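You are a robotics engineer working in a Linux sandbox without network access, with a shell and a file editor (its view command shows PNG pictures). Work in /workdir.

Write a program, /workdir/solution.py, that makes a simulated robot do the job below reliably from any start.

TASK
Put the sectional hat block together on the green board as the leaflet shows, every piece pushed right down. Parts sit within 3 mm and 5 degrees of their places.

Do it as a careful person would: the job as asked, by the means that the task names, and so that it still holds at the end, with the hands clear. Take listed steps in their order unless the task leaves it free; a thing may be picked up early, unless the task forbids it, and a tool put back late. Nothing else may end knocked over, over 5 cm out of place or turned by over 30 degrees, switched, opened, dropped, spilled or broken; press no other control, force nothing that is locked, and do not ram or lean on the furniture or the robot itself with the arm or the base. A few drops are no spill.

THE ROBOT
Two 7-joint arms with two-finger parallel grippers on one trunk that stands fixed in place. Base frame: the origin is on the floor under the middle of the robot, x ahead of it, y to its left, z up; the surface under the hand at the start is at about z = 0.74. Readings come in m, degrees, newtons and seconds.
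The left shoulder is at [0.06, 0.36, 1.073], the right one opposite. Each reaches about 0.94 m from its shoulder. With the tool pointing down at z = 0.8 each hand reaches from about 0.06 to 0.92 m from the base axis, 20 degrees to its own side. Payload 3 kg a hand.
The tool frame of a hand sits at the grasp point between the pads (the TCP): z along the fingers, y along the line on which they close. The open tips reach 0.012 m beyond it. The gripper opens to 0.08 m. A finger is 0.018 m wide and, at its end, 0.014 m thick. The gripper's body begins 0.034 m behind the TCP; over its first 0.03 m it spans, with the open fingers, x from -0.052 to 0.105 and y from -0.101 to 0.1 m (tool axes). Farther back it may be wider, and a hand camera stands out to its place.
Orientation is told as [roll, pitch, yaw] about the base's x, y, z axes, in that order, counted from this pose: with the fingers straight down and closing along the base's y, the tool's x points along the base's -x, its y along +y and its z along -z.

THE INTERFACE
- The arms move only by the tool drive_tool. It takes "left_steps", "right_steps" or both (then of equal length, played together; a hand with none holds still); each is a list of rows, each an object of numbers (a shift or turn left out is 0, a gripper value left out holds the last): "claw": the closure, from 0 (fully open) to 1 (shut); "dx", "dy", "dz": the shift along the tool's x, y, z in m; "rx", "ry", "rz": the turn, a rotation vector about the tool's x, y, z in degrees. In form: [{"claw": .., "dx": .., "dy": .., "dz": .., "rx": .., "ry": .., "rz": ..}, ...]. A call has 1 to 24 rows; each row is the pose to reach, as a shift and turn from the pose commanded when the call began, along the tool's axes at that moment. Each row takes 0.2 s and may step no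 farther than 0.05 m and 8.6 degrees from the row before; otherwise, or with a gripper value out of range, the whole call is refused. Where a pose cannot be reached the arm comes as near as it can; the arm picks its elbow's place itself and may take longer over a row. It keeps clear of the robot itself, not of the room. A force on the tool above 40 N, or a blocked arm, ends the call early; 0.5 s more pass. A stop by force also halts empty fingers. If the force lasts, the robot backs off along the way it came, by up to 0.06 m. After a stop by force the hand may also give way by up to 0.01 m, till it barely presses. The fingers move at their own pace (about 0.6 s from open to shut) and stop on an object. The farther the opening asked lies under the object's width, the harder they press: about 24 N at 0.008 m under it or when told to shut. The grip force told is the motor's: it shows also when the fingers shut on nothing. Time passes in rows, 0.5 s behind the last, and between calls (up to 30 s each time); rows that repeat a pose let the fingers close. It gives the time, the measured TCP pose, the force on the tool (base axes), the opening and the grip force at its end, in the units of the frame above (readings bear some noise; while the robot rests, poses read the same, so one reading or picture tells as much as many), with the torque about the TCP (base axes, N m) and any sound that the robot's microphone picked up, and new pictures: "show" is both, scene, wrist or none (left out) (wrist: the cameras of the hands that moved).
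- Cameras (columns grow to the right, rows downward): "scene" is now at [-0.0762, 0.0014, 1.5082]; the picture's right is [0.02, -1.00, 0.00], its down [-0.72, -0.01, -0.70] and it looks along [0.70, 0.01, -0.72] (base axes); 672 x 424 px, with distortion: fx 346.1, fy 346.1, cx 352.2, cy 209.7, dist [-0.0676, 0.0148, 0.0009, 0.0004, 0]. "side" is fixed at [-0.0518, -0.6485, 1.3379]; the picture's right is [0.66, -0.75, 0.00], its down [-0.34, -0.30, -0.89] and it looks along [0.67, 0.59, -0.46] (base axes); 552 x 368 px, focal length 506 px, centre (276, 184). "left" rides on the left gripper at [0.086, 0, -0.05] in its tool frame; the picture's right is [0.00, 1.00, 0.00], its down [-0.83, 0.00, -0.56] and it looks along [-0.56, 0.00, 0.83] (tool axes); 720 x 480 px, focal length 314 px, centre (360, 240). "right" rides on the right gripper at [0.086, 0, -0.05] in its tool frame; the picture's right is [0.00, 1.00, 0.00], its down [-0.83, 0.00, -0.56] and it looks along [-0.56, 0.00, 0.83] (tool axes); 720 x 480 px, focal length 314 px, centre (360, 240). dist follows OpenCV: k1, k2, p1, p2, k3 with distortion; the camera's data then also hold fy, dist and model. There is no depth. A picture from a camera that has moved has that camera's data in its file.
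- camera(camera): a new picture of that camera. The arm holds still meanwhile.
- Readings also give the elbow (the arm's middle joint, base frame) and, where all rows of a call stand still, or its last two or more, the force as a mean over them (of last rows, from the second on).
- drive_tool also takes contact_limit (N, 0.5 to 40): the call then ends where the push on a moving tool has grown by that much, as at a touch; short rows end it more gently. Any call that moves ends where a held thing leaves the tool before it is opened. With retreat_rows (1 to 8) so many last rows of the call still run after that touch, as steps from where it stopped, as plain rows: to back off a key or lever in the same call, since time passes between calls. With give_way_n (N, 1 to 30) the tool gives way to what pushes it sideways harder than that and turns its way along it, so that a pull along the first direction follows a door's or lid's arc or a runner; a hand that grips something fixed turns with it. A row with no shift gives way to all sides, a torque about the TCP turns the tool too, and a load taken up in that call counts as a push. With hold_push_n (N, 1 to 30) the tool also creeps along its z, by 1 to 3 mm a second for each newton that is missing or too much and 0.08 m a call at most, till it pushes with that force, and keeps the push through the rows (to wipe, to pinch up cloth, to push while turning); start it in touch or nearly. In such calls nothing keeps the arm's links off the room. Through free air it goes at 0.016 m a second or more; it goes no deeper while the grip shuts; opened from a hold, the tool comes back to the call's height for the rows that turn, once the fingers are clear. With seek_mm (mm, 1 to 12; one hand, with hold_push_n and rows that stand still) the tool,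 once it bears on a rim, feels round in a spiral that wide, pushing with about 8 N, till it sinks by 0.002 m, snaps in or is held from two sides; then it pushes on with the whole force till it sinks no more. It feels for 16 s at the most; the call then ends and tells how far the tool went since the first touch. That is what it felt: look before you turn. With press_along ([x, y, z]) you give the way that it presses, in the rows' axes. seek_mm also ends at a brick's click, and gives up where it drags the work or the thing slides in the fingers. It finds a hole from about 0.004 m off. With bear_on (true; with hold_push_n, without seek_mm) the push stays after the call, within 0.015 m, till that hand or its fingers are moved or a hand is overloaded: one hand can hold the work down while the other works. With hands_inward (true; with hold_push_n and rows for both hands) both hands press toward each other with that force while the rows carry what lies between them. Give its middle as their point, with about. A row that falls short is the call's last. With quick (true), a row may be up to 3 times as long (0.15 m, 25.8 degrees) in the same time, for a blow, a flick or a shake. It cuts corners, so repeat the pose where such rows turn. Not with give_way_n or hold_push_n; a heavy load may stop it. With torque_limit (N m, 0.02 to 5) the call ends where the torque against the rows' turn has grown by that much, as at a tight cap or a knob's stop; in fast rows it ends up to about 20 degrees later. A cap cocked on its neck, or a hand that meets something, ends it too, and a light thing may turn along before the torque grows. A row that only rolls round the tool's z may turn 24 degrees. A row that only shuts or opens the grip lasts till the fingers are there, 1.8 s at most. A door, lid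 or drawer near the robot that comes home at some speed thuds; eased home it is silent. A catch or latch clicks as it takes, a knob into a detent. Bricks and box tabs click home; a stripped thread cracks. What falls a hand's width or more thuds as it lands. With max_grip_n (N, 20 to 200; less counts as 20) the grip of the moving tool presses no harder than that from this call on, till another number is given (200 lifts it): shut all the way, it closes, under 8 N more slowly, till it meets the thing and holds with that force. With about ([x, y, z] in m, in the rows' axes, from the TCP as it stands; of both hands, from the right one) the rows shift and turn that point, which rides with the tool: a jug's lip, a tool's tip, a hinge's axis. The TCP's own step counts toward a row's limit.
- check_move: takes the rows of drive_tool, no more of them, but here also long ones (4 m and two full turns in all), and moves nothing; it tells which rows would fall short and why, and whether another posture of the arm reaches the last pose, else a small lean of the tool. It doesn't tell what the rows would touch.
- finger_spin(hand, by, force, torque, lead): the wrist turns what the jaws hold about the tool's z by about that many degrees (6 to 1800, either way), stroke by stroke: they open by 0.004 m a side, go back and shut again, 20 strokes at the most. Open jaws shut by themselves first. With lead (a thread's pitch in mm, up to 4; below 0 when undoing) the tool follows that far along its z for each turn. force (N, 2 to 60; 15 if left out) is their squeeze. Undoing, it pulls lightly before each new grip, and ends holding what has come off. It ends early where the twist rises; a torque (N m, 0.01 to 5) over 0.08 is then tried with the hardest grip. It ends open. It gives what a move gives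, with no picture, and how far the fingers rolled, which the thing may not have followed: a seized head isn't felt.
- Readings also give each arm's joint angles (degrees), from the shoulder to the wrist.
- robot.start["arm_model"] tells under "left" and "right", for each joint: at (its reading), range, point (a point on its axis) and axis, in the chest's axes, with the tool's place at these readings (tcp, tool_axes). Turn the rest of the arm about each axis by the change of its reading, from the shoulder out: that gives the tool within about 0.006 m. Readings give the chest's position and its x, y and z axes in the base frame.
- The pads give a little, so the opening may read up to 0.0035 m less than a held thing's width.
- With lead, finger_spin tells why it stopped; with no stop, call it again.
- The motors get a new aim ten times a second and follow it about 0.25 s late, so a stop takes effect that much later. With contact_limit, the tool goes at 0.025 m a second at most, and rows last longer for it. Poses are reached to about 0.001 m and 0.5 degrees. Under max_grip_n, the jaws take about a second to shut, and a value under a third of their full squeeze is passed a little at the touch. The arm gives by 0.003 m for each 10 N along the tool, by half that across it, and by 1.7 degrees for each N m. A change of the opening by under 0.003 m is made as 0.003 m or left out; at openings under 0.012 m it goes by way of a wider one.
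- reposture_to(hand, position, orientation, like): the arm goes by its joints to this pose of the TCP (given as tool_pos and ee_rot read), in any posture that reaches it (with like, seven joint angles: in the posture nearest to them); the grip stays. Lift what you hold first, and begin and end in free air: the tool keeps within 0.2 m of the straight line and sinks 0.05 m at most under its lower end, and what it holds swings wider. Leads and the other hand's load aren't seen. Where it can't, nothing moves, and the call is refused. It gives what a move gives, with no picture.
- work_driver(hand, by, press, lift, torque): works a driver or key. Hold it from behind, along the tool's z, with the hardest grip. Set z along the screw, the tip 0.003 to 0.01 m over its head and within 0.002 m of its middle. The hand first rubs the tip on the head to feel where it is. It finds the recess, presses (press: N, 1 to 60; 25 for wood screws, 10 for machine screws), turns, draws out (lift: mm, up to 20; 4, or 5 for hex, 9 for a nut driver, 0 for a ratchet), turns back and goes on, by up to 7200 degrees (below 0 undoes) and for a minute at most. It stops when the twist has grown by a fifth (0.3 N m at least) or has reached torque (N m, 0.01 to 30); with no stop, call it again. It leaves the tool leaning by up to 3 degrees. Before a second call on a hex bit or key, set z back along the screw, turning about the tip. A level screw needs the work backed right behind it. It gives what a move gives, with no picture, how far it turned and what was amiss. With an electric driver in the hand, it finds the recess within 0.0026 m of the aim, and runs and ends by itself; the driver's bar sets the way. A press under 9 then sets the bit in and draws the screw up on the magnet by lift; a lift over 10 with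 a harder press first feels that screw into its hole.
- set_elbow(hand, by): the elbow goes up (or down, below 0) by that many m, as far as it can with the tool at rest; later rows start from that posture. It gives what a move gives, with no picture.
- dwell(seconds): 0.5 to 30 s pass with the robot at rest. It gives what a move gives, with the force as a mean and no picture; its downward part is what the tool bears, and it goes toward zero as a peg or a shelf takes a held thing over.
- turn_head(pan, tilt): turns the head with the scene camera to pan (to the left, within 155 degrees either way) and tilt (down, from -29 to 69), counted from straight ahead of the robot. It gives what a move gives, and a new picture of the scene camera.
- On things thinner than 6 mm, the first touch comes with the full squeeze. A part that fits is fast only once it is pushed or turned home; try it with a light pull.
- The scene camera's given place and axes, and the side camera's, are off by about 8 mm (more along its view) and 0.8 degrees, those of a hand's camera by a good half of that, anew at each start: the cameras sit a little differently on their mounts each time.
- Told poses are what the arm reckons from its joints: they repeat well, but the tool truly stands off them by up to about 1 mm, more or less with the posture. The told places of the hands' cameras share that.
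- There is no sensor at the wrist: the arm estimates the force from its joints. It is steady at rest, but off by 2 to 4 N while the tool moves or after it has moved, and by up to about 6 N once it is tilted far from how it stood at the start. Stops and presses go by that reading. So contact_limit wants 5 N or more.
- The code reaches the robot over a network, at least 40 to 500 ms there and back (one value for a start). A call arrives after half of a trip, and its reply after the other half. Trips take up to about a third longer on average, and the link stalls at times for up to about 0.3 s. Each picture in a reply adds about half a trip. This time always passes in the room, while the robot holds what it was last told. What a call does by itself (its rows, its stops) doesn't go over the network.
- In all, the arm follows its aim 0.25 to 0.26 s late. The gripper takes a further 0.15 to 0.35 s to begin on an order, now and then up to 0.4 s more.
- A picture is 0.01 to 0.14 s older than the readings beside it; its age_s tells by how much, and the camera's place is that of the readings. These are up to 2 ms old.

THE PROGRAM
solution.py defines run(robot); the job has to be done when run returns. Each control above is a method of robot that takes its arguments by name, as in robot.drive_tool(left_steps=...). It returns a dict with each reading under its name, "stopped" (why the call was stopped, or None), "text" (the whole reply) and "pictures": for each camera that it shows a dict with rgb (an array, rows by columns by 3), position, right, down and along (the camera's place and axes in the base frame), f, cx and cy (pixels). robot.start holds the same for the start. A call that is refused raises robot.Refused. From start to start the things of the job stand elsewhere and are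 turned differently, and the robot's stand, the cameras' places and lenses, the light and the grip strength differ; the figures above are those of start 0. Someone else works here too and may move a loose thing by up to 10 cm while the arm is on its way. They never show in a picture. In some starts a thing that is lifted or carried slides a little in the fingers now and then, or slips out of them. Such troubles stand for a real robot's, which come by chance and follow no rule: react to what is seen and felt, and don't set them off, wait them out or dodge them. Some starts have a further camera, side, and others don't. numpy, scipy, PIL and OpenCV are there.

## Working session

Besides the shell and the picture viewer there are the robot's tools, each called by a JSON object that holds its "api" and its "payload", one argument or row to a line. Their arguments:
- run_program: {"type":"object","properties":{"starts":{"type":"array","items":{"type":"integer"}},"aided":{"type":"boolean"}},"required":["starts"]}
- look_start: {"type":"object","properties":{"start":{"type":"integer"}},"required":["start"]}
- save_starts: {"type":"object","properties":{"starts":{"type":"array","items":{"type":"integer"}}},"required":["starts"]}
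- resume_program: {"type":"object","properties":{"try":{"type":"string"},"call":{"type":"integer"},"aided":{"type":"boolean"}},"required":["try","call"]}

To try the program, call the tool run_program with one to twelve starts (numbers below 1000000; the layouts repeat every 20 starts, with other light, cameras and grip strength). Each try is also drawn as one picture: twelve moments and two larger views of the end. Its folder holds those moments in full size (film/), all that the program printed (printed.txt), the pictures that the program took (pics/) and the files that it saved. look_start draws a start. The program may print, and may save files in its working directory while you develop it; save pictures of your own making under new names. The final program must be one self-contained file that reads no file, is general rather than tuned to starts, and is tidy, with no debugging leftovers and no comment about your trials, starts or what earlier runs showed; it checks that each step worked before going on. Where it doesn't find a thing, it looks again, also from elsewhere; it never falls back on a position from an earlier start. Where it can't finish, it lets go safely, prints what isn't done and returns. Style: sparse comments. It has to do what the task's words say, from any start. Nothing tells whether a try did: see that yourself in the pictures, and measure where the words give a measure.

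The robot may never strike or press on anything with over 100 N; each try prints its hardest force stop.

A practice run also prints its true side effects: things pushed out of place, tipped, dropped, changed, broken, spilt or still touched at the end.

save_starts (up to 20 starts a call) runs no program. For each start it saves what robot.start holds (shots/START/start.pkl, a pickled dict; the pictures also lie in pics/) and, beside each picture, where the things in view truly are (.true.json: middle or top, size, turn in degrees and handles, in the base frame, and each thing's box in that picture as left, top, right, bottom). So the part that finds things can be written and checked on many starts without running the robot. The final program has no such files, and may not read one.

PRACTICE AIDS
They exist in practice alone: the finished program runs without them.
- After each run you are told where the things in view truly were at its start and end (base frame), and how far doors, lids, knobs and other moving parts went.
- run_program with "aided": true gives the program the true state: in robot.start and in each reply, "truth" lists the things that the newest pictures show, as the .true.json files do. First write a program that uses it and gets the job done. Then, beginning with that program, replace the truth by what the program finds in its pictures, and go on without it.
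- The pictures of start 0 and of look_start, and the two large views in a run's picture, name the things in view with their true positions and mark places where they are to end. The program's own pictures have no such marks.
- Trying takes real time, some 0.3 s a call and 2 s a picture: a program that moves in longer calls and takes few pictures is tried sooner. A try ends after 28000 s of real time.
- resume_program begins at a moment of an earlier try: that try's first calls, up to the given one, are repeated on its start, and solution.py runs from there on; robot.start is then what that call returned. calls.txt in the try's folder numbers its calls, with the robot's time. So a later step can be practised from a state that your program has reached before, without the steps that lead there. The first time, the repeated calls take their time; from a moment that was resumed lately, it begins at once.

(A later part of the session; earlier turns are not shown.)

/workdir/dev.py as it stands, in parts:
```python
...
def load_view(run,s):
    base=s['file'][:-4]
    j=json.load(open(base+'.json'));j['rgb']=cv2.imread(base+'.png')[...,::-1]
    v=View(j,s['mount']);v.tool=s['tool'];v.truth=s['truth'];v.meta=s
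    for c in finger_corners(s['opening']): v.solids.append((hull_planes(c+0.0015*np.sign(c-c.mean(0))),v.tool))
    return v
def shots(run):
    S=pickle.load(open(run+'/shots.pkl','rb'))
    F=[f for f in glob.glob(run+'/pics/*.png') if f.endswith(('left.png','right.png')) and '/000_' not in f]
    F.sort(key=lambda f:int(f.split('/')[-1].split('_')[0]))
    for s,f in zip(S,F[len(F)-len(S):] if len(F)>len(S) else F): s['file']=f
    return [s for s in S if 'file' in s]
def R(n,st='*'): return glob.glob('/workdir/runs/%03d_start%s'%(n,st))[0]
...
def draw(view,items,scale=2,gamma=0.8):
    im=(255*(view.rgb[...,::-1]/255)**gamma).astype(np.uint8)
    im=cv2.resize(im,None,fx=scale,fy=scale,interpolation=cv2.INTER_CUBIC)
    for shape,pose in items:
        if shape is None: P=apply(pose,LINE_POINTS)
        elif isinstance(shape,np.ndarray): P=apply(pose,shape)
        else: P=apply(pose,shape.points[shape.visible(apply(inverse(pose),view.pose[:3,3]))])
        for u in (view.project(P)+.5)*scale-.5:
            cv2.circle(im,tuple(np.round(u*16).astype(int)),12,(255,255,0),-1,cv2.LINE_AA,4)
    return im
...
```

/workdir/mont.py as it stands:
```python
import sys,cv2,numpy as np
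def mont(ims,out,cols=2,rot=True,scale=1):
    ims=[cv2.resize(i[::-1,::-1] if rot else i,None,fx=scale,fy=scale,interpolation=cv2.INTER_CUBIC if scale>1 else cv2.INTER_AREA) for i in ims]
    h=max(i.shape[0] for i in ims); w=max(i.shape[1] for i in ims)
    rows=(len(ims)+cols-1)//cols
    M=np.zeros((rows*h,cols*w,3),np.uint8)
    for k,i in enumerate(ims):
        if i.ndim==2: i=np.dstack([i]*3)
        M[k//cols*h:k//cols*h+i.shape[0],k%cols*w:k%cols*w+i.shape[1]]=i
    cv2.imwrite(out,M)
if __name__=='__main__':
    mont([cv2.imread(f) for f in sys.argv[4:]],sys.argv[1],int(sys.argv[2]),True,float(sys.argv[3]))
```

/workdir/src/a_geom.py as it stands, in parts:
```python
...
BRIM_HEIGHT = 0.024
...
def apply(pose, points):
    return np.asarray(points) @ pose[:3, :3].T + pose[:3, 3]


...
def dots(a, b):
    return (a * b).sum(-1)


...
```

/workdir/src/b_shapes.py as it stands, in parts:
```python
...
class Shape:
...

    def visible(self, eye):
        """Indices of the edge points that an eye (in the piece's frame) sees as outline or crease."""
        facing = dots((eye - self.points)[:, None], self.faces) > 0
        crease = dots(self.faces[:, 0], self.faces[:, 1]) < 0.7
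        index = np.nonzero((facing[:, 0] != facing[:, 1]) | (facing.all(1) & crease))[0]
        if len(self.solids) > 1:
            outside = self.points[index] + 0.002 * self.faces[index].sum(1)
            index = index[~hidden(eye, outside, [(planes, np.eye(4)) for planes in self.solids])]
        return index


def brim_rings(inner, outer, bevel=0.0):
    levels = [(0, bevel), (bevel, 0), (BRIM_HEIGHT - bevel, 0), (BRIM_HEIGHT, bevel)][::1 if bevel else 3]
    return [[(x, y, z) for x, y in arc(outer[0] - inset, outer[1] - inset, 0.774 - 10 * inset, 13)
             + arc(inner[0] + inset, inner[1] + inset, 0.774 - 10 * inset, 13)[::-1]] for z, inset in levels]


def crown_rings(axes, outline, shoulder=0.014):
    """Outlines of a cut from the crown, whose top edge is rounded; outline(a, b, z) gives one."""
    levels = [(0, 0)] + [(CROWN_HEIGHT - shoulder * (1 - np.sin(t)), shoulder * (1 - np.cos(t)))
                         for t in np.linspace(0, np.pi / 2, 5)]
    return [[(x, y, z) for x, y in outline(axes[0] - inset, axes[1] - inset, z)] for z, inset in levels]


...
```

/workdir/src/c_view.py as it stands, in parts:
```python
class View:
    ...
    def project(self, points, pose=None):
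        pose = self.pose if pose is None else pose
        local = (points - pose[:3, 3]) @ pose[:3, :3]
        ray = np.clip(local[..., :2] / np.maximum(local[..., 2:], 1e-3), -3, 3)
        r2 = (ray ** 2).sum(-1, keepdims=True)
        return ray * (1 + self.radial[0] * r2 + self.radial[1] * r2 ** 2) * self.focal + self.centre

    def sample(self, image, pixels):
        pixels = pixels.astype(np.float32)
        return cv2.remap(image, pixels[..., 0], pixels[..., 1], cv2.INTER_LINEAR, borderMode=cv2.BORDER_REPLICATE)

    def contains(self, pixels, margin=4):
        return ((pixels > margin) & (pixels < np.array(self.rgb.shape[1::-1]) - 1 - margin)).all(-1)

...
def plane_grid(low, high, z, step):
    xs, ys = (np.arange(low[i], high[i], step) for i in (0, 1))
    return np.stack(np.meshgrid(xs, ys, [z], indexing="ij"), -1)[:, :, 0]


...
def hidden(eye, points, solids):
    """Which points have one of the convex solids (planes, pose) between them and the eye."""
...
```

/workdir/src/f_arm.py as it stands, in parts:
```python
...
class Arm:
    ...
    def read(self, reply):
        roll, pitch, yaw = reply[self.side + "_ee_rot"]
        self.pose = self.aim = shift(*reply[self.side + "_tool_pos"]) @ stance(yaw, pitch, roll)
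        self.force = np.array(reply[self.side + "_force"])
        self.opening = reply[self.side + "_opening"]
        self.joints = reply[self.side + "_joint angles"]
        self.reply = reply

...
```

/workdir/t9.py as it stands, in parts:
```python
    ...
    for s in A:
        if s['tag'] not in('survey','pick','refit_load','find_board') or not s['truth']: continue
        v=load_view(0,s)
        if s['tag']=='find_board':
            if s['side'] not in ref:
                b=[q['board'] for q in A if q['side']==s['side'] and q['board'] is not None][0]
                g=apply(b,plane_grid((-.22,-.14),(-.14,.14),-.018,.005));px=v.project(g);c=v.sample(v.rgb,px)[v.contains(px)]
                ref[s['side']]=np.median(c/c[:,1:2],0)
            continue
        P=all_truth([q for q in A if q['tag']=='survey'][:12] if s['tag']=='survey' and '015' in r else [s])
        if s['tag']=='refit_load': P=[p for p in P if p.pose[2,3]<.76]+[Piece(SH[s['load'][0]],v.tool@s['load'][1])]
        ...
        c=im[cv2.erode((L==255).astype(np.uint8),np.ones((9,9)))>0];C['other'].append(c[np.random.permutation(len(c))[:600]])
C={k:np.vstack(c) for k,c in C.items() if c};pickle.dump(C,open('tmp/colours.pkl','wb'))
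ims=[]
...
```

View /workdir/tmp/m.png

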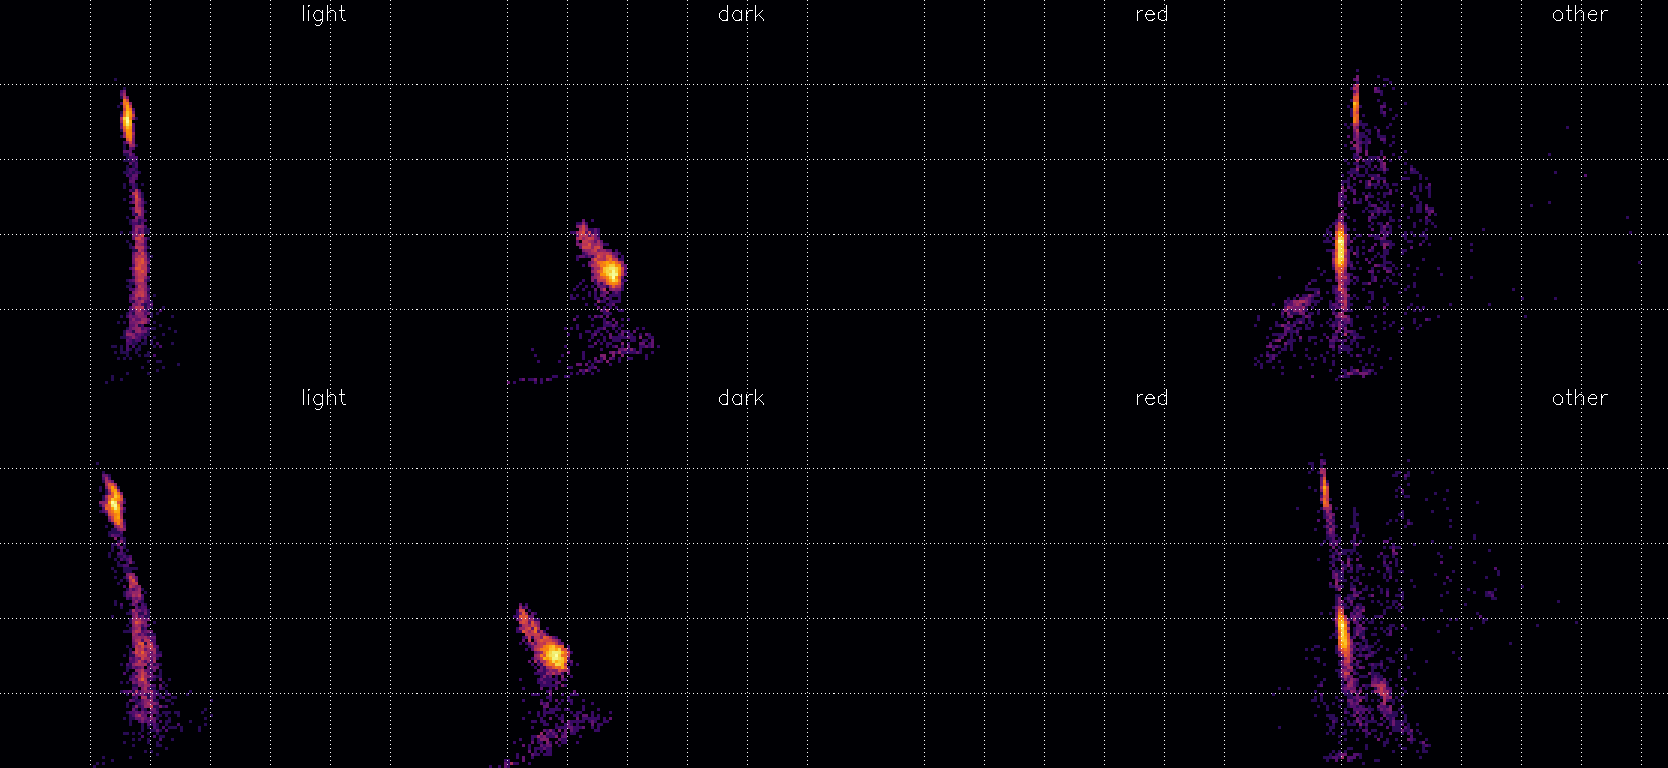

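```bash
cd /workdir; sed -i 's/g=apply(b,plane_grid((-.22,-.14),(-.14,.14),-.018,.005));px=v.project(g);c=v.sample(v.rgb,px)\[v.contains(px)\]/g=plane_grid((-.25,-.35),(.1,.35),-.018,.005);px=v.project(apply(b,g));c=v.sample(v.rgb,px)[v.contains(px)\&(abs(g).max(-1)>.14)]+1/' t9.py; python t9.py
```

```text
(no output)
```

View /workdir/tmp/m.png

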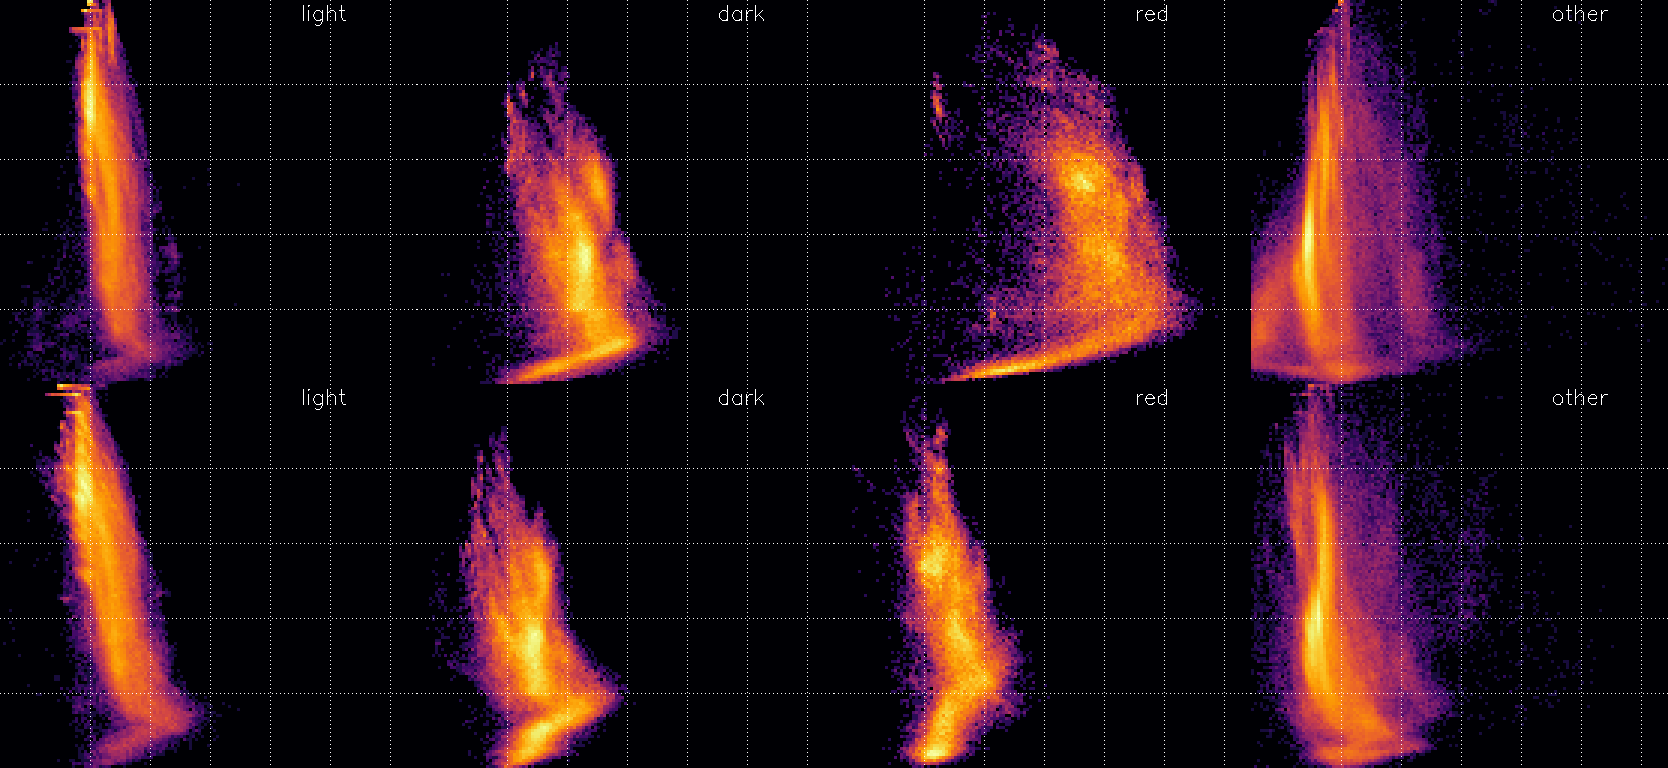

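```bash
cd /workdir; python - <<'E'
s=open('t9.py').read()
a=s.index("            if s['side'] not in ref:");b=s.index("            continue\n        P=")
s=s[:a]+'''            b=[q['board'] for q in A if q['side']==s['side'] and q['board'] is not None][0]
            g=plane_grid((-.25,-.3),(-.15,.3),-.018,.005);px=v.project(apply(b,g));c=v.sample(v.rgb,px)[v.contains(px)]+1
            acc.setdefault(s['side'],[]).append(c);c=np.vstack(acc[s['side']])
            if len(c): ref[s['side']]=np.median(c/c[:,1:2],0)
'''+s[b:]
s=s.replace("ref={}","ref={};acc={}").replace("C={k:np.vstack","    print(r[-7:],{k:(x.round(2).tolist(),len(np.vstack(acc[k]))) for k,x in ref.items()})\nC={k:np.vstack")
open('t9.py','w').write(s)
E
python t9.py
```

```text
start20 {'left': ([0.9900000095367432, 1.0, 0.8899999856948853], 3729), 'right': ([1.0099999904632568, 1.0, 0.8899999856948853], 3784)}
start22 {'left': ([0.9800000190734863, 1.0, 0.8999999761581421], 3673), 'right': ([0.9599999785423279, 1.0, 0.8899999856948853], 3634)}
start24 {'left': ([0.9399999976158142, 1.0, 0.9100000262260437], 3681), 'right': ([0.9900000095367432, 1.0, 0.8700000047683716], 3654)}
start26 {'left': ([0.9599999785423279, 1.0, 0.8700000047683716], 3648), 'right': ([0.9800000190734863, 1.0, 0.8700000047683716], 3755)}
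start27 {'left': ([0.9599999785423279, 1.0, 0.9200000166893005], 3653), 'right': ([0.9800000190734863, 1.0, 0.8999999761581421], 3909)}
start29 {'left': ([0.9700000286102295, 1.0, 0.8700000047683716], 3674), 'right': ([0.9900000095367432, 1.0, 0.8700000047683716], 3586)}
start30 {'left': ([0.9300000071525574, 1.0, 0.9599999785423279], 3604), 'right': ([0.9399999976158142, 1.0, 0.9599999785423279], 3598)}
start33 {'left': ([0.9399999976158142, 1.0, 0.9599999785423279], 3657), 'right': ([0.9700000286102295, 1.0, 0.9300000071525574], 3862)}
start34 {'left': ([0.9399999976158142, 1.0, 0.8799999952316284], 3671), 'right': ([0.949999988079071, 1.0, 0.8600000143051147], 3637)}
start35 {'left': ([0.9200000166893005, 1.0, 0.9800000190734863], 3635), 'right': ([0.9100000262260437, 1.0, 0.9900000095367432], 3656)}
start37 {'left': ([1.0499999523162842, 1.0, 0.8899999856948853], 3847), 'right': ([0.949999988079071, 1.0, 0.9200000166893005], 3632)}
start39 {'left': ([0.9599999785423279, 1.0, 0.8999999761581421], 3599), 'right': ([0.949999988079071, 1.0, 0.8899999856948853], 3609)}
_start1 {'left': ([0.9800000190734863, 1.0, 0.8700000047683716], 3682), 'right': ([0.9800000190734863, 1.0, 0.8899999856948853], 3634)}
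_start2 {'left': ([1.0, 1.0, 0.8500000238418579], 3621), 'right': ([0.9700000286102295, 1.0, 0.8500000238418579], 3646)}
_start3 {'left': ([0.9599999785423279, 1.0, 0.8999999761581421], 3664), 'right': ([0.9700000286102295, 1.0, 0.8999999761581421], 3800)}
_start4 {'left': ([0.9300000071525574, 1.0, 0.9200000166893005], 3701), 'right': ([0.9300000071525574, 1.0, 0.9200000166893005], 3588)}
_start5 {'left': ([0.9700000286102295, 1.0, 0.9100000262260437], 3659), 'right': ([0.9900000095367432, 1.0, 0.8999999761581421], 3651)}
_start6 {'left': ([1.0099999904632568, 1.0, 0.8899999856948853], 3603), 'right': ([1.0099999904632568, 1.0, 0.8899999856948853], 3768)}
```

View /workdir/tmp/m.png

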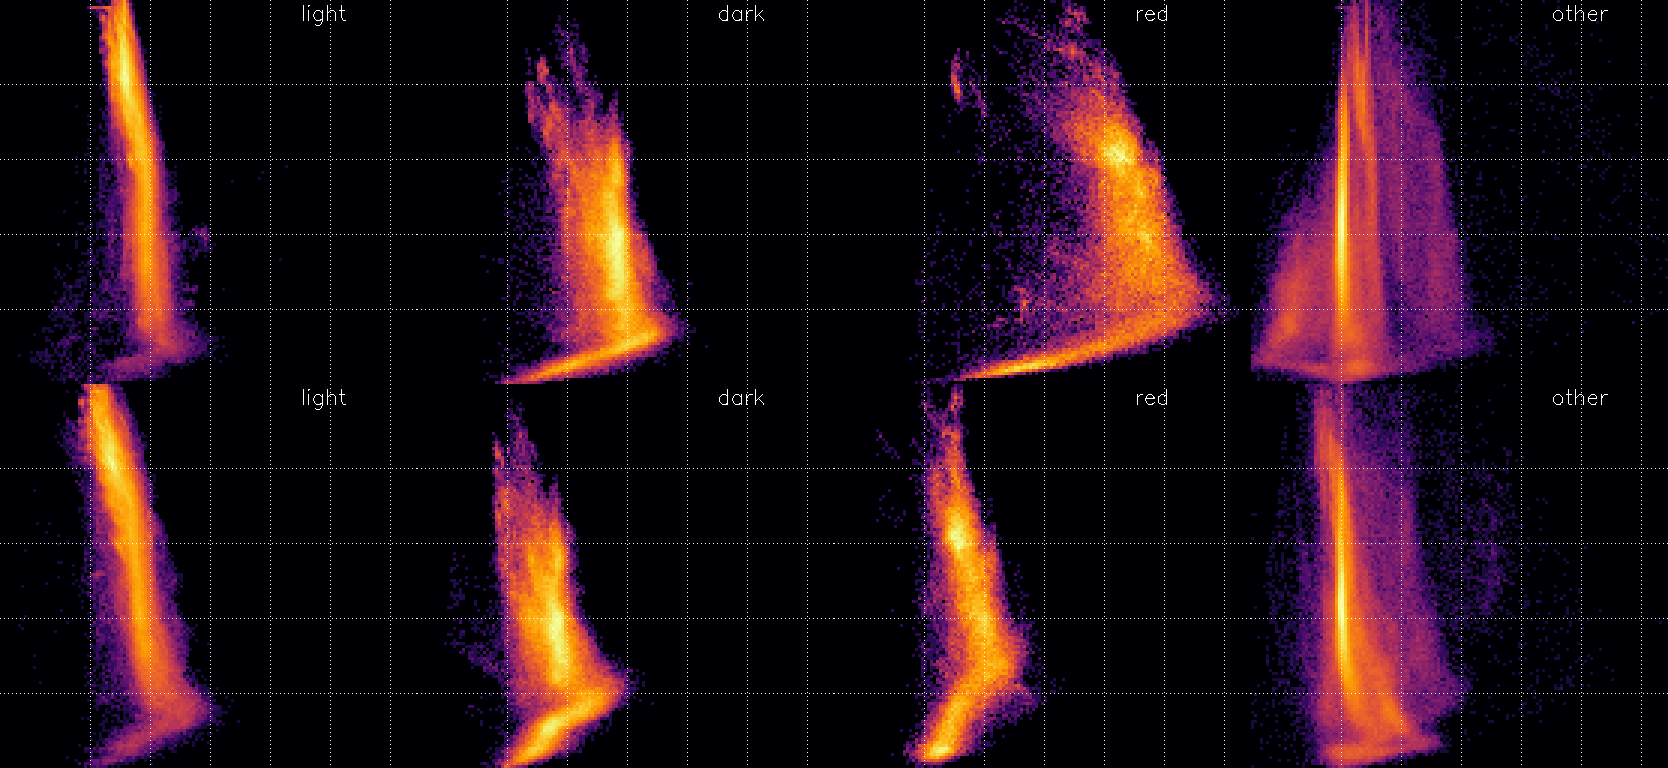

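```bash
cd /workdir; python - <<'E'
s=open('src/b_shapes.py').read()
a=s.index("    def visible(self");b=s.index("def crown_rings")
s=s[:a]+'''    def visible(self, eye):
        """Indices of the edge points that an eye (in the piece's frame) sees, and which are on the outline."""
        facing = dots((eye - self.points)[:, None], self.faces) > 0
        outline = facing[:, 0] != facing[:, 1]
        index = np.nonzero(outline | (facing.all(1) & (dots(self.faces[:, 0], self.faces[:, 1]) < 0.55)))[0]
        if len(self.solids) > 1:
            outside = self.points[index] + 0.002 * self.faces[index].sum(1)
            index = index[~hidden(eye, outside, [(planes, np.eye(4)) for planes in self.solids])]
        return index, outline[index]


def brim_rings(inner, outer, half_angle, bevel):
    def wall(axes, inset, side):
        angles = np.linspace(-1, 1, 13) * (half_angle - (inset + bevel) / np.mean(axes))
        angles = np.r_[inset / np.mean(axes) - half_angle, angles, half_angle - inset / np.mean(axes)]
        back = side * (inset + bevel * np.r_[1, np.zeros(13), 1])
        return np.c_[(axes[0] - back) * np.cos(angles), (axes[1] - back) * np.sin(angles)][::side]

    levels = [(0, bevel), (bevel, 0), (BRIM_HEIGHT - bevel, 0), (BRIM_HEIGHT, bevel)]
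    return [[(x, y, z) for x, y in (*wall(outer, inset, 1), *wall(inner, inset, -1))] for z, inset in levels]


'''+s[b:]
open('tmp/b_new.py','w').write(s)
E
cat > t7.py <<'E'
exec(open('dev.py').read())
ims=[]
for st_,c,box in (('3',51,(200,120,520,440)),('3',102,(200,120,520,440)),('1',74,(200,120,520,440)),('1',195,(200,120,520,440)),('1',246,(200,120,520,440)),('3',153,(200,60,520,380))):
    s=[s for s in shots(R(14,st_)) if s['call']==c][0];v=load_view(0,s)
    im=draw(v,[],2);ims.append(im[box[1]*2:box[3]*2,box[0]*2:box[2]*2])
mont(ims,'tmp/m.png',3,True)
E
sed -i 's/shape.points\[shape.visible(apply(inverse(pose),view.pose\[:3,3\]))\]/shape.points[vis(shape,apply(inverse(pose),view.pose[:3,3]))]/' dev.py; echo "
def vis(shape,eye):
    r=shape.visible(eye);return r[0] if isinstance(r,tuple) else r" >> dev.py; python t7.py
```

```text
(no output)
```

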